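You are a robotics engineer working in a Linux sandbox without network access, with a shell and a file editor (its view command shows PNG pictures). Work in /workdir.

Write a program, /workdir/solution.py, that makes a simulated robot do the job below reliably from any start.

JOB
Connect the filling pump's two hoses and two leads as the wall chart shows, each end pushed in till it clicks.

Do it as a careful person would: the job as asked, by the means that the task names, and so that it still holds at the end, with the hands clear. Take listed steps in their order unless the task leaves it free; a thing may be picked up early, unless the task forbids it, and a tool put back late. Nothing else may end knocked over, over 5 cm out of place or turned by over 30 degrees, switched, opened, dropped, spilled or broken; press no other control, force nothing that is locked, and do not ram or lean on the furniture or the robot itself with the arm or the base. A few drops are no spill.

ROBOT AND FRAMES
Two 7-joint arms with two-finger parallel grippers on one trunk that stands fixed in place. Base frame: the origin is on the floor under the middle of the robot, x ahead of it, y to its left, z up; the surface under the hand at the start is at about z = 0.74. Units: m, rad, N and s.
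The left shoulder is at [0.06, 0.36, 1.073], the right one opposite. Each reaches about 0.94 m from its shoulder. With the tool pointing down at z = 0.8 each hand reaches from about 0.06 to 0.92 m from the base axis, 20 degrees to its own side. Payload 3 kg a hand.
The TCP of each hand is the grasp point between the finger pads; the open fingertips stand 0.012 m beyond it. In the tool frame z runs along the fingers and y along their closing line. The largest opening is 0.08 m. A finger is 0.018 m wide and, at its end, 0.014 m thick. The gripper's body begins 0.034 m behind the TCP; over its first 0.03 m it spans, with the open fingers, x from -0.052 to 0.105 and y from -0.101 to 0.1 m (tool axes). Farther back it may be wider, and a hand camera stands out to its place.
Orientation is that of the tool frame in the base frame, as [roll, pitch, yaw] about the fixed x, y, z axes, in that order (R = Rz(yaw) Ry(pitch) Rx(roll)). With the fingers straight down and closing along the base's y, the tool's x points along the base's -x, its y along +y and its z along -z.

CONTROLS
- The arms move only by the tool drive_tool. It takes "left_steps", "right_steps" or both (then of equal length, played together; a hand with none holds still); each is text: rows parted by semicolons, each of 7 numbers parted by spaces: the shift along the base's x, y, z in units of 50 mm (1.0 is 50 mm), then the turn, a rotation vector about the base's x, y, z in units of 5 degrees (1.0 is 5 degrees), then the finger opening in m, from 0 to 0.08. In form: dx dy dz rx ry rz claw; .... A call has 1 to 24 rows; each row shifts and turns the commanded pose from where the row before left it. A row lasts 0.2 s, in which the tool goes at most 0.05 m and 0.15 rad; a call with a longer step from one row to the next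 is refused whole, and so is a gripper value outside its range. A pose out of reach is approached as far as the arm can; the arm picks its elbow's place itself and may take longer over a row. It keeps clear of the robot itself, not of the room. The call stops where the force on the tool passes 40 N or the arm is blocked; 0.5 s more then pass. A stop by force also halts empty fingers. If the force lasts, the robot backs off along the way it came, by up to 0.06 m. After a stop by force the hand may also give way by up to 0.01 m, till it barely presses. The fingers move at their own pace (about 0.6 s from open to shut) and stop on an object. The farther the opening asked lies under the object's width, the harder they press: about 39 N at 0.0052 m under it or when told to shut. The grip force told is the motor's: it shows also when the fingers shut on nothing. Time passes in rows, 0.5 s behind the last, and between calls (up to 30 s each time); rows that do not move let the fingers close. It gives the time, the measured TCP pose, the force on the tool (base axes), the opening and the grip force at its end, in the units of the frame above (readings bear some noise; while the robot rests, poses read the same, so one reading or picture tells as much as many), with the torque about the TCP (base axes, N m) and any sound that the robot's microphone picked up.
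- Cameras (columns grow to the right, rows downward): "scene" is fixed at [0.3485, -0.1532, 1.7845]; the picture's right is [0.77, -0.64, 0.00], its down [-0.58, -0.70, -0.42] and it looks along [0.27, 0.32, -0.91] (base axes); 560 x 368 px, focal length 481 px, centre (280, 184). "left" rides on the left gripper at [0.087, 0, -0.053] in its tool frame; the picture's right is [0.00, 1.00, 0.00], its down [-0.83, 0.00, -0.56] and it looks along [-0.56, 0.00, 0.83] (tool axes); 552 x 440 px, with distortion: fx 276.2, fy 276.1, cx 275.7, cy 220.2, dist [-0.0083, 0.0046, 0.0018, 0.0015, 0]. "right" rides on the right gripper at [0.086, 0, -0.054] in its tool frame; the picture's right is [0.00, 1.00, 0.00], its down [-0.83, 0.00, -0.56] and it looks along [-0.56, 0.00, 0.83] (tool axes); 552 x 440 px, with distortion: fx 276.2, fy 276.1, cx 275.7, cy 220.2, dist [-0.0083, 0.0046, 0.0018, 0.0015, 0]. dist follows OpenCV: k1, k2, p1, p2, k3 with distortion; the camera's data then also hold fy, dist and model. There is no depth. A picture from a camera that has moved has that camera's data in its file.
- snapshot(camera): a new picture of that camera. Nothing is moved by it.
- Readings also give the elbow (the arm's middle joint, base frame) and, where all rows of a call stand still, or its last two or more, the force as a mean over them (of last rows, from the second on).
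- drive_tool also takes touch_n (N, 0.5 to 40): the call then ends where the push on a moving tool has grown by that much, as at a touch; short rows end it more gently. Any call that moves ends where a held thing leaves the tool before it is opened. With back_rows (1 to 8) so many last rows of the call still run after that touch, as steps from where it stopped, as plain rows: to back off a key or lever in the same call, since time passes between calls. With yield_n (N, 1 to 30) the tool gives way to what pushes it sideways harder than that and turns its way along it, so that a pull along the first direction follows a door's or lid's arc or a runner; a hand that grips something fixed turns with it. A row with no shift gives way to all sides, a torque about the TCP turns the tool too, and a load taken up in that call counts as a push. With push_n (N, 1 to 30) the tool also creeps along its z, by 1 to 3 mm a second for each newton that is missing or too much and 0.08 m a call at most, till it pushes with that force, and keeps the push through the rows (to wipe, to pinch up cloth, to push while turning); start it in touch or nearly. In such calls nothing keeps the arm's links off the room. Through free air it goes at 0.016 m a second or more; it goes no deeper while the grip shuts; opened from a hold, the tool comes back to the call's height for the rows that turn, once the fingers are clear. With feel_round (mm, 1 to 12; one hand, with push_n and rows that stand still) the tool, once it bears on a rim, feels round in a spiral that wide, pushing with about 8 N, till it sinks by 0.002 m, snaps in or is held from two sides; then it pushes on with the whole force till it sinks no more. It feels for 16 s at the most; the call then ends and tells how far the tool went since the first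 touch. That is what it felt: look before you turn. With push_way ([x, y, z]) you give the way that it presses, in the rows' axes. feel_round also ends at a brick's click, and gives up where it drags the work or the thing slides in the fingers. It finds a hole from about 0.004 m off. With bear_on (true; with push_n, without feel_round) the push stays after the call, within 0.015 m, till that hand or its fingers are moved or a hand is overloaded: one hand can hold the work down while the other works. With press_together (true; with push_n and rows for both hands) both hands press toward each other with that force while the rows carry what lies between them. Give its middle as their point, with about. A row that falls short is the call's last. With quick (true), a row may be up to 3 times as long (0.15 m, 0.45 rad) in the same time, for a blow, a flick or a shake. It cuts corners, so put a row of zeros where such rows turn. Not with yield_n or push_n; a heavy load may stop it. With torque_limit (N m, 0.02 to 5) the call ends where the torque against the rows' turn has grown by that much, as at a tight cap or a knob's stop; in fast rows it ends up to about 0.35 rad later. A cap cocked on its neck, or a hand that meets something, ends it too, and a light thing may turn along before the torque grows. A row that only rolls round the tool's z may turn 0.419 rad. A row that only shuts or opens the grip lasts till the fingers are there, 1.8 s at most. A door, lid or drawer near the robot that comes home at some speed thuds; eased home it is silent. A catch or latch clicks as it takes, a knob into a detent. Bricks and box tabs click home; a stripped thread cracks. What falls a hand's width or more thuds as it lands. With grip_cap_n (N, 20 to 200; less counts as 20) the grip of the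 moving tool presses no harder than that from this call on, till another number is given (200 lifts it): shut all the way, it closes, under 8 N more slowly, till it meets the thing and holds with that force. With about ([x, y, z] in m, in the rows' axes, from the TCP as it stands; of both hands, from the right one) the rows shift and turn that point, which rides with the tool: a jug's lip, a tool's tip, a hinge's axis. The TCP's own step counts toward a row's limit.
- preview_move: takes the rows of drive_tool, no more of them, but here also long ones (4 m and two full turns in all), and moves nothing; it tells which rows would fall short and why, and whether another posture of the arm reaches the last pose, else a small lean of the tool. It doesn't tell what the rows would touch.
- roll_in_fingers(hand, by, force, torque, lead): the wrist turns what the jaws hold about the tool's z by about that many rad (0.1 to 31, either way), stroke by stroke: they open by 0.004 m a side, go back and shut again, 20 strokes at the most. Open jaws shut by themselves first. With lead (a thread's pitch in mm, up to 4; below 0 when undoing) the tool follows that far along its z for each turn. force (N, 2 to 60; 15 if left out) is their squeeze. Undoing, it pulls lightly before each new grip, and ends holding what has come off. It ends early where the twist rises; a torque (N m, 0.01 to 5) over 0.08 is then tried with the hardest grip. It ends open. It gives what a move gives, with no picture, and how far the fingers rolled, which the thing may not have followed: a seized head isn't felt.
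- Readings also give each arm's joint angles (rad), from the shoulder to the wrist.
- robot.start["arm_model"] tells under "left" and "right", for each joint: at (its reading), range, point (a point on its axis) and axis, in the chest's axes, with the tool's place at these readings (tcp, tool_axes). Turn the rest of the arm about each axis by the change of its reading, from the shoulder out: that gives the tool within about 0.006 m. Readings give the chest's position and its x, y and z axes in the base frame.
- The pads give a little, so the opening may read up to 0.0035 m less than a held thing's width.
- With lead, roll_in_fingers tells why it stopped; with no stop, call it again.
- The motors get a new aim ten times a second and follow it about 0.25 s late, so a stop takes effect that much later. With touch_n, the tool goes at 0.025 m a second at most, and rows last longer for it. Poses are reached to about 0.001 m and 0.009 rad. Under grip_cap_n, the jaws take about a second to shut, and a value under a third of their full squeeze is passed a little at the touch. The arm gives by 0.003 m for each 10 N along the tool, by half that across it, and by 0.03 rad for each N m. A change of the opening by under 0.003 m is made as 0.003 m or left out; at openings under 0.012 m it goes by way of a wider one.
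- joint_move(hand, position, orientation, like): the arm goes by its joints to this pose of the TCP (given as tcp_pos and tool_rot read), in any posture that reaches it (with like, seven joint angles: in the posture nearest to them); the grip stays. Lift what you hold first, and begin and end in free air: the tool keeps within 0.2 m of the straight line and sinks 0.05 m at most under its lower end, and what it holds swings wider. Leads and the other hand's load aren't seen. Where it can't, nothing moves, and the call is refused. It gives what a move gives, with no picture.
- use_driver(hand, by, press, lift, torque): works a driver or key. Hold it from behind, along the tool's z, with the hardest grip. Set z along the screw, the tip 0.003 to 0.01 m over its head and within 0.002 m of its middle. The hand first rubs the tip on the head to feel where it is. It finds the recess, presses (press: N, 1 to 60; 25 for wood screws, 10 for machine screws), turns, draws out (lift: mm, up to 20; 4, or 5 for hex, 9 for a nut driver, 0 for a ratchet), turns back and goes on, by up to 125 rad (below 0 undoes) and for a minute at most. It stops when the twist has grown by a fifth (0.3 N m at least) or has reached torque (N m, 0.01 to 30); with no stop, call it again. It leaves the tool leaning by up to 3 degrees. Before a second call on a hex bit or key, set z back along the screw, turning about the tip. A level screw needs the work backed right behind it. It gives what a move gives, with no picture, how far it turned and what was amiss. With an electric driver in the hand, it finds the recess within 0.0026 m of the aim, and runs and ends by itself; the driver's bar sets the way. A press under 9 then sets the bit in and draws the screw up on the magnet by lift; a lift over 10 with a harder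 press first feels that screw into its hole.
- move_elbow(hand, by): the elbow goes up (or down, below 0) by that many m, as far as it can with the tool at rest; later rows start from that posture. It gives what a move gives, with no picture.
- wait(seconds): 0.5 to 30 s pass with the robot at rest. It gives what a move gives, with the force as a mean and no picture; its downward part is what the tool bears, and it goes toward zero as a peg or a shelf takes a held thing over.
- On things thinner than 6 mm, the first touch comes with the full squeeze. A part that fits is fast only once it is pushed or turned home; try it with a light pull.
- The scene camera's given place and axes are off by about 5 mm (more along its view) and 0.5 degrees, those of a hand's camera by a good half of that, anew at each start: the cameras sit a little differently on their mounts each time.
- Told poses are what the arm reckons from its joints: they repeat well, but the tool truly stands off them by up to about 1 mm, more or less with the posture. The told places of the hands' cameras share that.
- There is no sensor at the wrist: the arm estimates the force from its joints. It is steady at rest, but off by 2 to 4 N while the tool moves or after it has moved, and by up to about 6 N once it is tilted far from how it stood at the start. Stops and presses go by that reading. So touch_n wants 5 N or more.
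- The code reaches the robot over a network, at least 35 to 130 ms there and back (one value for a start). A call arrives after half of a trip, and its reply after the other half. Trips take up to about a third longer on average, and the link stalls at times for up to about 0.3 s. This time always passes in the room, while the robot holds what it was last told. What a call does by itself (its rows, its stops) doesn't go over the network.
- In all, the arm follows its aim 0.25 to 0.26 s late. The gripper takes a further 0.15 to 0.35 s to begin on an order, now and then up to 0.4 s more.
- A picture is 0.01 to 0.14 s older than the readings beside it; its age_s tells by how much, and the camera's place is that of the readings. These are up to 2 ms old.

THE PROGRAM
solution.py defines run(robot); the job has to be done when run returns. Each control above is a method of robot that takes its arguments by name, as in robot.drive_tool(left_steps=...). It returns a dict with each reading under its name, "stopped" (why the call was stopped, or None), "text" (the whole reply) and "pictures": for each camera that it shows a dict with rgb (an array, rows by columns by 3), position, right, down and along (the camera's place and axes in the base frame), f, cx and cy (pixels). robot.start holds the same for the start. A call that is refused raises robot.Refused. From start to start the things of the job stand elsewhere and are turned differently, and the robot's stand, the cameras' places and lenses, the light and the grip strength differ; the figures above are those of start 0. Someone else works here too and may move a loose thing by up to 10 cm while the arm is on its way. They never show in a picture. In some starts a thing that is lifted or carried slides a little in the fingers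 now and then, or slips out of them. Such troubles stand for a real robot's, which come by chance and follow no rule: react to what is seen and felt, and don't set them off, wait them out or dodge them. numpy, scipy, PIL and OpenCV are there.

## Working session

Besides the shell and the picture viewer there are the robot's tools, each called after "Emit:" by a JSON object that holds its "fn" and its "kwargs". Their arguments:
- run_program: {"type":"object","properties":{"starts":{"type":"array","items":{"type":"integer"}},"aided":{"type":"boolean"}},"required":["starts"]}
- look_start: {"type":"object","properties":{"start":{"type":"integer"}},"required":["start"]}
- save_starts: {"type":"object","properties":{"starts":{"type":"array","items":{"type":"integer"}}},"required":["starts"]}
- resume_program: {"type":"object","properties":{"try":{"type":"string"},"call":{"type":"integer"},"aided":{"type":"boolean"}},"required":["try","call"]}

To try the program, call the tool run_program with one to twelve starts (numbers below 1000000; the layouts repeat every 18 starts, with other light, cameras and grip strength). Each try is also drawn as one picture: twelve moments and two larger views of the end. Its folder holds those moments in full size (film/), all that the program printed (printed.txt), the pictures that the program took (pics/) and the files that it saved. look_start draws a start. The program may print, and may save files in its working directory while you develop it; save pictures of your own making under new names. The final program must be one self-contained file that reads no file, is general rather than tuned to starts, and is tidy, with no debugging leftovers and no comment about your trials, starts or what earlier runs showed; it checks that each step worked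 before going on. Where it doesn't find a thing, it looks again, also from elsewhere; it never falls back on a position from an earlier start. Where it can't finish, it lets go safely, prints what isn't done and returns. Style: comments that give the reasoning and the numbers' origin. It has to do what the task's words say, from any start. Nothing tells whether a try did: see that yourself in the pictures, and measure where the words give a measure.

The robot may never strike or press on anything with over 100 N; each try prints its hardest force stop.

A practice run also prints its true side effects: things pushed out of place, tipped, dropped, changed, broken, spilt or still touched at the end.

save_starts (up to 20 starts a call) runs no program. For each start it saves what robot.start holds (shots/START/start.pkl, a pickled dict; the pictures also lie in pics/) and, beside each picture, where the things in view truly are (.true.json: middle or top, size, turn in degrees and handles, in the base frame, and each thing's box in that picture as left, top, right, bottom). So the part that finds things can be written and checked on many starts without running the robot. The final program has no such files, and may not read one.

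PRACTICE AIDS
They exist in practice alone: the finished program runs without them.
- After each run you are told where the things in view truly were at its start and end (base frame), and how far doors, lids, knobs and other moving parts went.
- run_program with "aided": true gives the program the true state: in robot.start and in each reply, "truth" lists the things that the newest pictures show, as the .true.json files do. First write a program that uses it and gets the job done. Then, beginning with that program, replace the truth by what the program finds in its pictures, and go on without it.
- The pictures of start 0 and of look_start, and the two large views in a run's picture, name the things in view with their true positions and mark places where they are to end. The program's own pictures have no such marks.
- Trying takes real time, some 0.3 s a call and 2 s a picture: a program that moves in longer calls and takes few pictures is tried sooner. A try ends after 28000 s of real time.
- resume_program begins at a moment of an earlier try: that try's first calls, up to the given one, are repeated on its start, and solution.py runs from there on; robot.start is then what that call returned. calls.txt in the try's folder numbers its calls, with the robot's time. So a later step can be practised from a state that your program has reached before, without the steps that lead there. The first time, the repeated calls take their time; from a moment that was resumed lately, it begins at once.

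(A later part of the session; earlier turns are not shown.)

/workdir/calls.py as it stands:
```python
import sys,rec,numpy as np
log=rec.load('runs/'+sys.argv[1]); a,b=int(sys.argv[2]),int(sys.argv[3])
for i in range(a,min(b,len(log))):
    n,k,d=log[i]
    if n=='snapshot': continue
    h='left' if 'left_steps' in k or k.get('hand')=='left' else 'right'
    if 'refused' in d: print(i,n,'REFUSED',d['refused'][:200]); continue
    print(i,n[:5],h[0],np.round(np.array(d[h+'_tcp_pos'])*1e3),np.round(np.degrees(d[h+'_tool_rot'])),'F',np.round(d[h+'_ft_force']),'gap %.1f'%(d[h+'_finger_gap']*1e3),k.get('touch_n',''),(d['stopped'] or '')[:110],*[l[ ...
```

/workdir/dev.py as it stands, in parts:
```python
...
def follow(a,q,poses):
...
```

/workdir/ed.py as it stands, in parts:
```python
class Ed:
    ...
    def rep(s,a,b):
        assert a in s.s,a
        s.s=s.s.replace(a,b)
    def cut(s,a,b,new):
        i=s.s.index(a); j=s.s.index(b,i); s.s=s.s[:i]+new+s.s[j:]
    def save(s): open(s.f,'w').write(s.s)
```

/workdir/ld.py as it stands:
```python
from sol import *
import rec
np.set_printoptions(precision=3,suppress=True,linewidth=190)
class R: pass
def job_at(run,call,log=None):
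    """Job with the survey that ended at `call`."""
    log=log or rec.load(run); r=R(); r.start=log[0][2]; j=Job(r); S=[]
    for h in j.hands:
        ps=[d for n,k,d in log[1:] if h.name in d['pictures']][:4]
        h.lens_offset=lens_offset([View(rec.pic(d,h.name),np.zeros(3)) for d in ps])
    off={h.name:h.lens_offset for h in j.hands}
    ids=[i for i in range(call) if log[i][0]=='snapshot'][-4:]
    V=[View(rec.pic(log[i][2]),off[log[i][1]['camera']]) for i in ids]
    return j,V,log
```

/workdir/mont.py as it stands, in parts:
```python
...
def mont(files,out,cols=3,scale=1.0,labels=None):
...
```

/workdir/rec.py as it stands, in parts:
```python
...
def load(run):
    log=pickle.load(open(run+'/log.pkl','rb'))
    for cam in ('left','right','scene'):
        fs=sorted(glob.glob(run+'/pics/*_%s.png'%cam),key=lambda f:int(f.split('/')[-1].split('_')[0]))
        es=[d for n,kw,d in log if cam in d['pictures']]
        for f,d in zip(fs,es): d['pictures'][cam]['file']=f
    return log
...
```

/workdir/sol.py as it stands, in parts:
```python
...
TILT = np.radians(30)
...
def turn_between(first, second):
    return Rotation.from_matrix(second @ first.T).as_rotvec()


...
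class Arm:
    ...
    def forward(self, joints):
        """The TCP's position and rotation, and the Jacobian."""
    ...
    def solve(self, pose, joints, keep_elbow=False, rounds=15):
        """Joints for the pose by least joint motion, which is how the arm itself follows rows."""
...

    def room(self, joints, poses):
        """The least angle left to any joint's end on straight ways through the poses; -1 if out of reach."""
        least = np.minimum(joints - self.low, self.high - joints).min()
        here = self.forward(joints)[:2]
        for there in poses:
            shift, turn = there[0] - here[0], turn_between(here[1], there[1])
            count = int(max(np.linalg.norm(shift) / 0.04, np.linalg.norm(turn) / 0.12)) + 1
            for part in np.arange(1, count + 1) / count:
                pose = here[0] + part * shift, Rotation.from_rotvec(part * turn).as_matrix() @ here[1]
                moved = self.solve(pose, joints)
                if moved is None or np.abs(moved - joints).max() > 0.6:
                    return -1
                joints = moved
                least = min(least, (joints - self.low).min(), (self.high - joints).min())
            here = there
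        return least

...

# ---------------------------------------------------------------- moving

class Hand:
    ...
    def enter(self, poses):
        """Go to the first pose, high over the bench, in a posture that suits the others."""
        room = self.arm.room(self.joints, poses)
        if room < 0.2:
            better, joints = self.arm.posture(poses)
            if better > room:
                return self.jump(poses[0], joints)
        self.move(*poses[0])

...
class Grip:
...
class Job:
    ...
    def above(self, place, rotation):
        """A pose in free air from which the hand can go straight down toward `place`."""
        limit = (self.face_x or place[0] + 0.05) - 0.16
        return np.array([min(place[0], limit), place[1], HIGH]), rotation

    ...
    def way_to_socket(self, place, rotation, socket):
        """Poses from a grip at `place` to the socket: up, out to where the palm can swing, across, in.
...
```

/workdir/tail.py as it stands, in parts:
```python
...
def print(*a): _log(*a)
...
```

View /workdir/v/a.png

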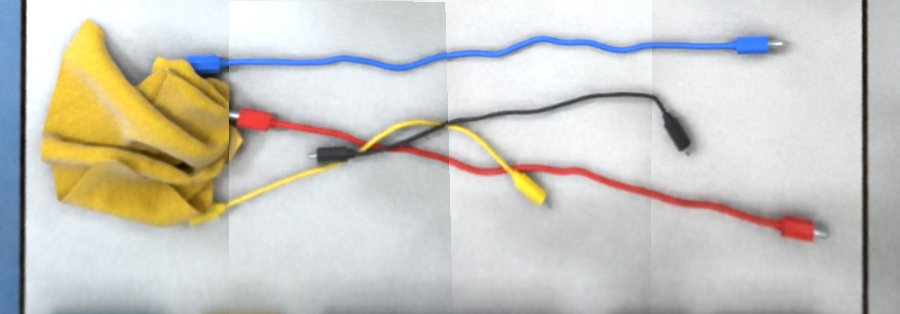

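```bash
cd /workdir && cat > t16.py <<'E'
import rec,mont
log=rec.load('runs/011_start19')
fs=[(i,d['pictures'][k['camera']]['file']) for i,(n,k,d) in enumerate(log) if n=='snapshot' and k['camera']=='right' and 170<i<270]
print(fs)
mont.mont([f for i,f in fs][:8],'v/a.png',4,0.6,[str(i) for i,f in fs][:8])
for i,(n,k,d) in enumerate(log):
    if 200<i<211 and n=='snapshot': print(i,d['text'][:300],[t['name'] for t in d.get('truth',[])])
E
python3 t16.py
```

```text
[(178, 'runs/011_start19/pics/211_right.png'), (181, 'runs/011_start19/pics/214_right.png'), (206, 'runs/011_start19/pics/241_right.png'), (209, 'runs/011_start19/pics/244_right.png'), (234, 'runs/011_start19/pics/271_right.png'), (237, 'runs/011_start19/pics/274_right.png'), (262, 'runs/011_start19/pics/301_right.png'), (265, 'runs/011_start19/pics/304_right.png')]
205 taken ['blue hose', 'blue coupling', 'blue coupling', 'red hose', 'red coupling', 'red coupling', 'black lead', 'black plug', 'black plug', 'yellow lead', 'yellow plug', 'yellow plug', 'yellow cloth', 'nozzle stand', 'filling pump', 'power unit']
206 taken ['blue hose', 'blue coupling', 'blue coupling', 'red hose', 'red coupling', 'red coupling', 'black lead', 'black plug', 'black plug', 'yellow lead', 'yellow plug', 'yellow plug', 'yellow cloth', 'nozzle stand', 'filling pump', 'power unit']
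208 taken ['blue hose', 'blue coupling', 'blue coupling', 'red hose', 'red coupling', 'red coupling', 'black lead', 'black plug', 'black plug', 'yellow lead', 'yellow plug', 'yellow plug', 'yellow cloth', 'white supply can', 'filling pump', 'yellow switch box']
209 taken ['blue hose', 'blue coupling', 'blue coupling', 'red hose', 'red coupling', 'red coupling', 'black lead', 'black plug', 'black plug', 'yellow lead', 'yellow plug', 'yellow plug', 'yellow cloth', 'white supply can', 'filling pump', 'yellow switch box']
```

View /workdir/v/a.png

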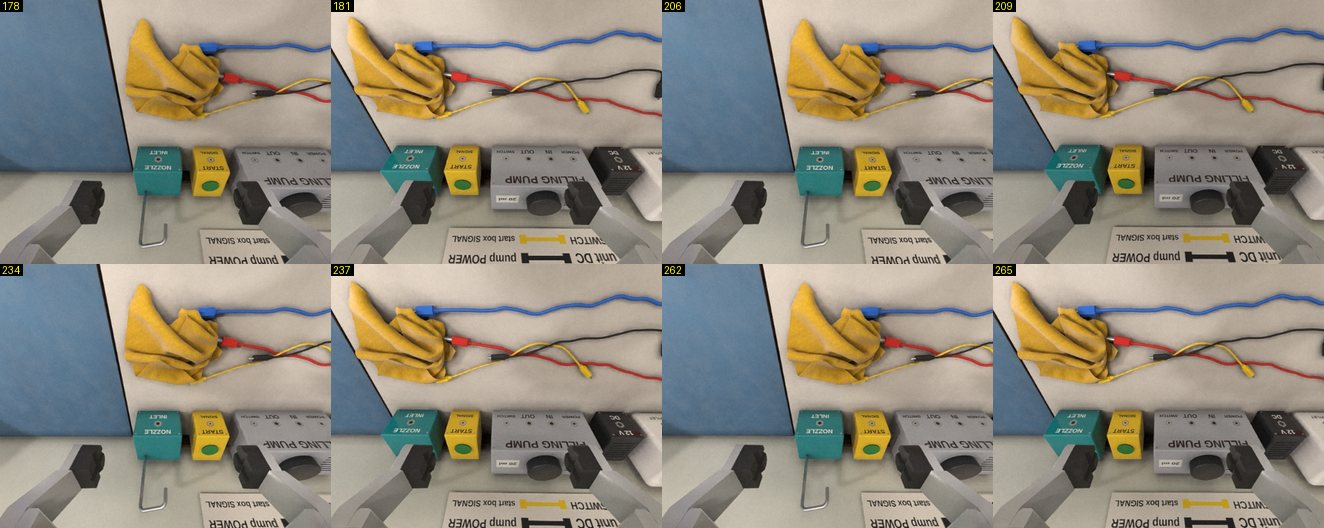

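```bash
cd /workdir && cat > t16.py <<'E'
import rec,mont,glob
import numpy as np
for run in sorted(glob.glob('runs/01*')+glob.glob('runs/009*')):
    try: log=rec.load(run)
    except Exception as e: print(run,e); continue
    last=None; names=set()
    for i,(n,k,d) in enumerate(log):
        for t in d.get('truth',[]):
            names.add(t['name'])
            if 'cloth' in t['name']:
                c=np.round(t['centre'],3)
                if last is None or np.abs(c-last).max()>.003: print(run,i,d['time'],{a:b for a,b in t.items() if a!='box'}); last=c
    print(run,sorted(names-{'blue hose', 'blue coupling', 'red hose', 'red coupling', 'black lead', 'black plug', 'yellow lead', 'yellow plug','nozzle stand', 'filling pump', 'power unit','white supply can','yellow switch box'}))
E
python3 t16.py; grep -l cloth shots/*/*.json shots/*/*/*.json 2>/dev/null | head; ls runs/011_start19 runs/011_start19/film | head -40
```

```text
runs/009_start18 ['sealed spray', 'teal balm jar']
runs/009_start19 ['sealed spray', 'teal balm jar']
runs/009_start20 ['light switch rocker', 'sealed spray', 'teal balm jar']
runs/009_start21 10 7.1 {'name': 'yellow cloth', 'centre': [0.579, -0.448, 0.758], 'corners': [[0.508, -0.48, 0.741], [0.639, -0.573, 0.742], [0.692, -0.437, 0.752], [0.559, -0.359, 0.751]], 'top_z': 0.805, 'own_corners': [[0.538, -0.51, 0.743], [0.513, -0.384, 0.764], [0.61, -0.472, 0.782], [0.639, -0.573, 0.742]], 'lies_open': 0.27}
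runs/009_start21 ['sealed spray', 'teal balm jar', 'yellow cloth']
runs/009_start22 ['light switch rocker', 'sealed spray', 'teal balm jar']
runs/009_start23 ['sealed spray', 'teal balm jar']
runs/009_start24 10 7.6 {'name': 'yellow cloth', 'centre': [0.579, -0.398, 0.758], 'corners': [[0.508, -0.43, 0.741], [0.639, -0.523, 0.742], [0.692, -0.387, 0.752], [0.559, -0.309, 0.751]], 'top_z': 0.805, 'own_corners': [[0.538, -0.46, 0.743], [0.513, -0.334, 0.764], [0.61, -0.422, 0.782], [0.639, -0.523, 0.742]], 'lies_open': 0.27}
runs/009_start24 ['yellow cloth']
runs/009_start25 ['light switch rocker', 'sealed spray', 'teal balm jar']
runs/009_start26 ['light switch rocker', 'sealed spray', 'teal balm jar']
runs/010_start19 13 13.4 {'name': 'yellow cloth', 'centre': [0.529, -0.498, 0.758], 'corners': [[0.458, -0.531, 0.741], [0.589, -0.623, 0.742], [0.642, -0.487, 0.752], [0.509, -0.409, 0.751]], 'top_z': 0.805, 'own_corners': [[0.487, -0.56, 0.743], [0.463, -0.434, 0.764], [0.56, -0.522, 0.782], [0.589, -0.623, 0.742]], 'lies_open': 0.27}
runs/010_start19 ['sealed spray', 'teal balm jar', 'tester spray', 'yellow cloth']
runs/011_start18 13 11.9 {'name': 'yellow cloth', 'centre': [0.529, -0.498, 0.758], 'corners': [[0.458, -0.53, 0.741], [0.589, -0.623, 0.742], [0.642, -0.487, 0.752], [0.509, -0.409, 0.751]], 'top_z': 0.805, 'own_corners': [[0.488, -0.56, 0.743], [0.463, -0.434, 0.764], [0.56, -0.522, 0.782], [0.589, -0.623, 0.742]], 'lies_open': 0.27}
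runs/011_start18 ['sealed spray', 'teal balm jar', 'tester spray', 'yellow cloth']
runs/011_start19 13 10.7 {'name': 'yellow cloth', 'centre': [0.529, -0.498, 0.758], 'corners': [[0.458, -0.531, 0.741], [0.589, -0.623, 0.742], [0.642, -0.487, 0.752], [0.509, -0.409, 0.751]], 'top_z': 0.805, 'own_corners': [[0.487, -0.56, 0.743], [0.463, -0.434, 0.764], [0.56, -0.522, 0.782], [0.589, -0.623, 0.742]], 'lies_open': 0.27}
runs/011_start19:
bench01.jpg
bench02.jpg
bench03.jpg
bench04.jpg
bench05.jpg
bench06.jpg
bench07.jpg
bench08.jpg
bench09.jpg
bench10.jpg
bench11.jpg
bench12.jpg
bench13.jpg
bench14.jpg
bench15.jpg
bench16.jpg
bench17.jpg
bench18.jpg
bench19.jpg
bench20.jpg
bench21.jpg
bench22.jpg
bench23.jpg
bench24.jpg
bench25.jpg
bench26.jpg
bench27.jpg
bench28.jpg
bench29.jpg
bench30.jpg
bench31.jpg
bench32.jpg
bench33.jpg
bench34.jpg
bench35.jpg
bench36.jpg
bench37.jpg
bench38.jpg
bench39.jpgTraceback (most recent call last):
  File "/workdir/t16.py", line 12, in <module>
    if last is None or np.abs(c-last).max()>.003: print(run,i,d['time'],{a:b for a,b in t.items() if a!='box'}); last=c
                                                              ~^^^^^^^^
KeyError: 'time'
```

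```bash
cd /workdir && cat > t16.py <<'E'
import rec,mont,glob
import numpy as np
for run in sorted(glob.glob('runs/011*')):
    log=rec.load(run)
    last=None
    for i,(n,k,d) in enumerate(log):
        for t in d.get('truth',[]):
            if 'cloth' in t['name']:
                c=np.round(t['centre'],3)
                if last is None or np.abs(c-last).max()>.01: print(run,i,c); last=c
E
python3 t16.py; python3 calls.py 011_start19 83 135 | cut -c1-110
```

```text
runs/011_start18 13 [ 0.529 -0.498  0.758]
runs/011_start19 13 [ 0.529 -0.498  0.758]
runs/011_start19 131 [ 0.531 -0.474  0.753]
runs/011_start19 177 [ 0.535 -0.179  0.754]
runs/011_start20 13 [ 0.529 -0.498  0.758]
runs/011_start23 13 [ 0.529 -0.498  0.758]
83 drive r [598.  -4. 814.] [-180.    8.   84.] F [1. 1. 0.] gap 2.2  
84 drive r [597.  -5. 813.] [-180.    8.   84.] F [ 2.  0. -0.] gap 2.2  
85 drive r [ 530.   -5. 1133.] [ 180.    8. -150.] F [ 2. -1.  1.] gap 2.2  
86 drive r [ 555. -483. 1126.] [-180.    8. -150.] F [1. 0. 0.] gap 2.2  
87 drive r [ 557. -522. 1125.] [-180.    8. -150.] F [ 1. -0. -1.] gap 2.2  
88 drive r [ 525. -329.  970.] [ 180.    8. -150.] F [1. 0. 1.] gap 2.2  
89 drive r [ 505. -188.  814.] [ 180.    8. -150.] F [ 0. -1. -0.] gap 2.2  
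90 drive r [ 506. -187.  765.] [-180.    8. -150.] F [ 1. -2. -0.] gap 2.2 6 
91 drive r [ 505. -188.  754.] [ 180.    8. -150.] F [ 1. -1.  2.] gap 2.2 5 stopped in row 9 (right hand): th
92 drive r [ 505. -188.  754.] [ 180.    8. -150.] F [ 1. -1.  2.] gap 2.2  
93 drive r [ 505. -188.  754.] [ 180.    8. -150.] F [ 1. -1.  1.] gap 18.2  
94 drive r [ 505. -188.  804.] [-180.    8. -150.] F [ 2. -1.  1.] gap 18.2  
95 drive r [ 505. -188. 1011.] [ 180.    8. -150.] F [-0.  0.  0.] gap 18.2  
96 joint r [ 505. -189. 1011.] [180.   0. 180.] F [ 0. -1.  0.] gap 18.2  
97 drive l [ 482.  213. 1030.] [ 180.    6. -180.] F [-1. -1. -0.] gap 80.0  
100 drive l [ 482.  413. 1030.] [-180.    6.  180.] F [ 2. -0. -0.] gap 80.0  
103 drive l [ 360.  520. 1060.] [-180.    1. -180.] F [-0.  1. -2.] gap 80.0  
104 drive r [ 532. -174. 1010.] [ 180.    8. -149.] F [1. 1. 1.] gap 80.0  
105 drive r [ 532. -173.  882.] [-180.    8. -150.] F [ 0. -1.  1.] gap 25.5  
107 drive r [ 532. -173.  834.] [ 180.    8. -150.] F [ 0. -0.  1.] gap 25.5  
109 drive r [ 532. -173.  793.] [ 180.    8. -150.] F [ 0.  0. -0.] gap 25.5  
111 drive r [ 532. -174.  765.] [ 180.    8. -150.] F [ 1. -1.  1.] gap 25.5 6 
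112 drive r [ 531. -174.  753.] [ 180.    8. -150.] F [ 2.  1. -0.] gap 25.5 5 stopped in row 9 (right hand): 
113 drive r [ 532. -173.  754.] [ 180.    8. -150.] F [ 1. -1. -0.] gap 25.5  
114 drive r [ 532. -173.  754.] [ 180.    8. -150.] F [ 1. -1. -0.] gap 12.0  
115 drive r [ 532. -172.  799.] [-180.    8. -150.] F [ 1. -1.  0.] gap 12.0  
116 drive r [ 532. -173.  797.] [ 180.    8. -150.] F [ 1. -1.  0.] gap 12.0  
117 drive r [ 531. -174. 1165.] [ 180.    8. -150.] F [-0. -1. -1.] gap 12.0  
118 drive r [ 557. -522. 1155.] [ 180.    8. -150.] F [ 0.  1. -1.] gap 12.0  
119 drive r [ 542. -318.  988.] [-180.    8. -150.] F [ 1. -2.  1.] gap 12.0  
120 drive r [ 531. -172.  798.] [-180.    8. -150.] F [ 2. -2.  0.] gap 12.0  
121 drive r [ 532. -172.  765.] [ 180.    8. -150.] F [0. 0. 2.] gap 12.0 6 
122 drive r [ 532. -172.  756.] [ 180.    8. -150.] F [ 0. -0.  1.] gap 12.0 5 stopped in row 7 (right hand): 
123 drive r [ 532. -172.  756.] [ 180.    8. -150.] F [ 1. -1.  1.] gap 12.0 5 stopped in row 3 (right hand): 
124 drive r [ 532. -172.  757.] [ 180.    8. -150.] F [-1. -1.  1.] gap 12.0  
125 drive r [ 532. -172.  757.] [ 180.    8. -150.] F [-0. -1.  1.] gap 22.0  
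126 drive r [ 531. -172.  806.] [ 180.    8. -150.] F [ 1.  0. -0.] gap 22.0  
127 drive r [ 532. -172. 1011.] [ 180.    8. -150.] F [ 2. -1.  0.] gap 22.0  
128 joint r [ 532. -173. 1010.] [-180.    0. -180.] F [ 2. -0.  1.] gap 22.0  
129 drive l [ 482.  214. 1030.] [ 180.    6. -180.] F [-0. -1. -2.] gap 80.0  
132 drive l [ 482.  411. 1030.] [180.   6. 180.] F [-0. -0. -0.] gap 80.0  
```

```bash
cd /workdir && cat > t15.py <<'E'
from ld import *
log=rec.load('runs/011_start19')
j,V,log=job_at('runs/011_start19',211,log)
j.face_x=.7215; j.middle_y=.11
s=j.cords[0].sockets[0]; s.place=np.array([.7215,.305,.79])
g=Grip(np.array([.528,.331,.755]),np.radians(31),TILT,.027)
poses=[j.above(g.place,g.rotation),(g.place+.13*Z,g.rotation),(g.place,g.rotation)]+j.way_to_socket(g.place,g.rotation,s)
a=j.hands[0].arm
print(a.low,a.high)
for elbow in (0, -0.3, 0.3, -0.6, 0.6, -0.9, 0.9, -1.1, 1.1, -1.3,1.3):
    q=a.solve(poses[0], np.array([0.3 - 0.7 * elbow, 0.3, elbow, 2.1, 0, 0.9, 0]), True, 40)
    if q is None: print(elbow,None); continue
    print(elbow,q,[round(a.room(q,poses[1:k]),2) for k in range(2,len(poses)+1)])
    qq=q
    for k in np.linspace(0,1,20):
        r=a.solve((poses[0][0]+k*(g.place-poses[0][0]),g.rotation),qq)
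        if r is None: break
        qq=r
    print('      ',k,qq)
for i in (146,147,155): print(log[i][2]['left_joint angles'])
E
python3 t15.py; cat t14.py
```

```text
[-2.862 -1.728 -2.862  0.105 -2.862 -0.576 -3.648] [2.862 1.728 2.862 3.037 2.862 3.124 2.077]
0 [ 0.069 -0.273  0.     2.66  -0.772  0.423  1.27 ] [np.float64(0.13), -1, -1, -1, -1, -1]
       0.5789473684210527 [-0.056  0.112  0.049  2.557 -1.533  0.262  2.002]
-0.3 [ 0.369 -0.281 -0.3    2.644 -0.896  0.481  1.354] [np.float64(0.14), -1, -1, -1, -1, -1]
       0.5789473684210527 [ 0.285  0.117 -0.295  2.558 -1.511  0.227  1.998]
0.3 [-0.224 -0.29   0.3    2.678 -0.619  0.372  1.163] [np.float64(0.13), -1, -1, -1, -1, -1]
       0.631578947368421 [-0.437  0.169  0.433  2.538 -1.635  0.32   2.075]
-0.6 [ 0.677 -0.32  -0.6    2.628 -1.016  0.556  1.431] [np.float64(0.15), -1, -1, -1, -1, -1]
       0.5789473684210527 [ 0.626  0.138 -0.638  2.56  -1.481  0.184  1.99 ]
0.6 [-0.501 -0.337  0.6    2.697 -0.39   0.324  0.999] [np.float64(0.12), -1, -1, -1, -1, -1]
       0.631578947368421 [-1.087  0.323  1.092  2.546 -1.705  0.511  2.044]
-0.9 [ 0.999 -0.424 -0.9    2.609 -1.163  0.682  1.517] [np.float64(0.18), -1, -1, -1, -1, -1]
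       0.631578947368421 [ 1.029  0.301 -1.049  2.542 -1.464  0.027  2.058]
0.9 [-0.746 -0.429  0.9    2.711 -0.012  0.297  0.729] [np.float64(0.3), np.float64(0.18), np.float64(0.18), np.float64(0.18), np.float64(0.18), -1]
       1.0 [-2.167 -0.776  2.366  2.606 -0.212 -0.399  1.196]
-1.1 [ 1.241 -0.602 -1.1    2.592 -1.314  0.864  1.588] [np.float64(0.12), -1, -1, -1, -1, -1]
       0.6842105263157894 [ 1.974 -0.475 -1.968  2.54  -1.796  0.642  2.057]
1.1 [-0.893 -0.529  1.1    2.7    0.347  0.319  0.471] [np.float64(0.3), np.float64(0.18), np.float64(0.18), np.float64(0.18), np.float64(0.06), -1]
       1.0 [-2.273 -0.715  2.535  2.61   0.123 -0.396  0.865]
-1.3 None
1.3 [-1.055 -0.745  1.3    2.652  0.835  0.45   0.127] [np.float64(0.36), -1, -1, -1, -1, -1]
       0.9473684210526315 [-2.491 -0.57   2.852  2.579  0.759 -0.399  0.209]
[1.485, 1.147, -0.688, 1.431, 0.155, 0.803, 1.679]
from ld import *
j,V,log=job_at('runs/010_start19',72); j.face_x=.722
for h in j.hands:
  print(h.name, 'rows x,y ; cols yaw -150..150')
  for x in(.43,.52,.60):
    for y in np.array([-.15,0.05,.25,.45])*h.side+(0.1 if h.side<0 else 0.05):
        row=[]
        for yaw in np.radians(range(-150,151,30)):
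            g=Grip(np.array([x,y,.755]),yaw,TILT,.03)
            poses=[j.above(g.place,g.rotation),(g.place+.13*Z,g.rotation),(g.place,g.rotation)]
            r0,q=h.arm.posture(poses)
            r1,_=h.arm.posture(poses+[(np.array([.6,y,CARRY]),attitude(0,TILT))]) if r0>0 else (-1,0)
            k=np.minimum(q-h.arm.low,h.arm.high-q).argmin()+1 if q is not None else 0
            row.append('%2d/%2d:%d'%(max(r0*100,-1),max(r1*100,-1),k))
        print('%.2f %5.2f'%(x,y),' '.join(row))Traceback (most recent call last):
  File "/workdir/t15.py", line 20, in <module>
    for i in (146,147,155): print(log[i][2]['left_joint angles'])
                                  ~~~~~~~~~^^^^^^^^^^^^^^^^^^^^^
KeyError: 'left_joint angles'
```

```bash
cd /workdir && cp sol.py parts/sol_v2.py && cat ed.py && python3 - <<'E'
from ed import Ed
e=Ed('sol.py')
e.cut('    def room(self, joints, poses):','# ---------------------------------------------------------------- moving','''    def follow(self, joints, poses):
        """(least angle left to any joint's end, last joints) on straight ways through the poses; -1 if out of reach."""
        least = np.minimum(joints - self.low, self.high - joints).min()
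        here = self.forward(joints)[:2]
        for there in poses:
            shift, turn = there[0] - here[0], turn_between(here[1], there[1])
            count = int(max(np.linalg.norm(shift) / 0.04, np.linalg.norm(turn) / 0.12)) + 1
            for part in np.arange(1, count + 1) / count:
                pose = here[0] + part * shift, Rotation.from_rotvec(part * turn).as_matrix() @ here[1]
                moved = self.solve(pose, joints)
                if moved is None or np.abs(moved - joints).max() > 0.6:
                    return -1, None
                joints = moved
                least = min(least, (joints - self.low).min(), (self.high - joints).min())
            here = there
        return least, joints

    def posture(self, poses):
        """(room, joints) of the posture at the first pose from which the others are best reached."""
        # The arm is most cramped where the hand is lowest, so the elbow's place is chosen there.
        lowest = int(np.argmin([pose[0][2] for pose in poses]))
        best = -1, None
        for elbow in (0, -0.4, 0.4, -0.8, 0.8, -1.2, 1.2):
            joints = self.solve(poses[lowest], np.array([0.3 - 0.7 * elbow, 0.5, elbow, 2.1, 0, 0.9, 0]), True, 40)
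            if joints is not None:
                before, first = self.follow(joints, poses[:lowest][::-1])
                if before > best[0]:
                    room = min(before, self.follow(joints, poses[lowest + 1:])[0])
                    best = max(best, (room, first), key=lambda choice: choice[0])
            if best[0] > 0.25:
                break
        return best


''')
e.rep("room = self.arm.room(self.joints, poses)","room = self.arm.follow(self.joints, poses)[0]")
e.save()
E
cat > t14.py <<'E'
from ld import *
import time
j,V,log=job_at('runs/010_start19',72); j.face_x=.722
s=j.sockets[0]
for h in j.hands[:1]:
  print(h.name, 'rows x,y ; cols yaw -150..150')
  for x in(.43,.52,.60):
    for y in np.array([-.15,0.05,.2,.33,.45]):
        row=[]; t=time.time()
        s.place=np.array([.722,np.clip(y,.1,.44),.79])
        for yaw in np.radians(range(-150,151,30)):
            g=Grip(np.array([x,y,.755]),yaw,TILT,.03)
            poses=[j.above(g.place,g.rotation),(g.place+.13*Z,g.rotation),(g.place,g.rotation)]+j.way_to_socket(g.place,g.rotation,s)
            r,q=h.arm.posture(poses)
            row.append('%3d'%(max(r*100,-1)))
        print('%.2f %5.2f'%(x,y),' '.join(row),'%.1f'%(time.time()-t))
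E
python3 t14.py
```

```text
class Ed:
    def __init__(s,f): s.f=f; s.s=open(f).read()
    def rep(s,a,b):
        assert a in s.s,a
        s.s=s.s.replace(a,b)
    def cut(s,a,b,new):
        i=s.s.index(a); j=s.s.index(b,i); s.s=s.s[:i]+new+s.s[j:]
    def save(s): open(s.f,'w').write(s.s)
left rows x,y ; cols yaw -150..150
0.43 -0.15  47  47  46  62  51  52  49  24  -1  -1  -1 2.2
0.43  0.05  57  56  45   7  -1  19  11  20  30  -1  -1 3.0
0.43  0.20  51  42  25  18  13  -1   4  -1  16  17  -1 3.1
0.43  0.33  31  31  29  20   5  -1  -1  -1  -1  18   4 3.0
0.43  0.45  43  43  41  26  14  -1  -1  -1  -1  -1  29 1.6
0.52 -0.15  51  52  53  55  45  52  49  20  -1  -1  -1 1.1
0.52  0.05  43  41  58  53  56  33  49  33  28  -1  -1 2.0
0.52  0.20  41  39  40  40  18   5  34  36  25  16  -1 2.4
0.52  0.33  31  31  31  31  32  -1  14  26  13  30  -1 1.2
0.52  0.45  45  44  46  48  39  28  -1  20  19  24  18 1.4
0.60 -0.15  47  51  52  51  57  41  40  22  -1  -1  -1 0.9
0.60  0.05  44  42  42  57  27  61  49  44  24  -1  -1 1.1
0.60  0.20  42  40  40  62  53  53  55  36  25  12  -1 1.5
0.60  0.33  31  31  31  31  31  44  49  27  25  29  -1 1.0
0.60  0.45  46  45  46  48  49  39  48  19  24  26   8 1.6
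```

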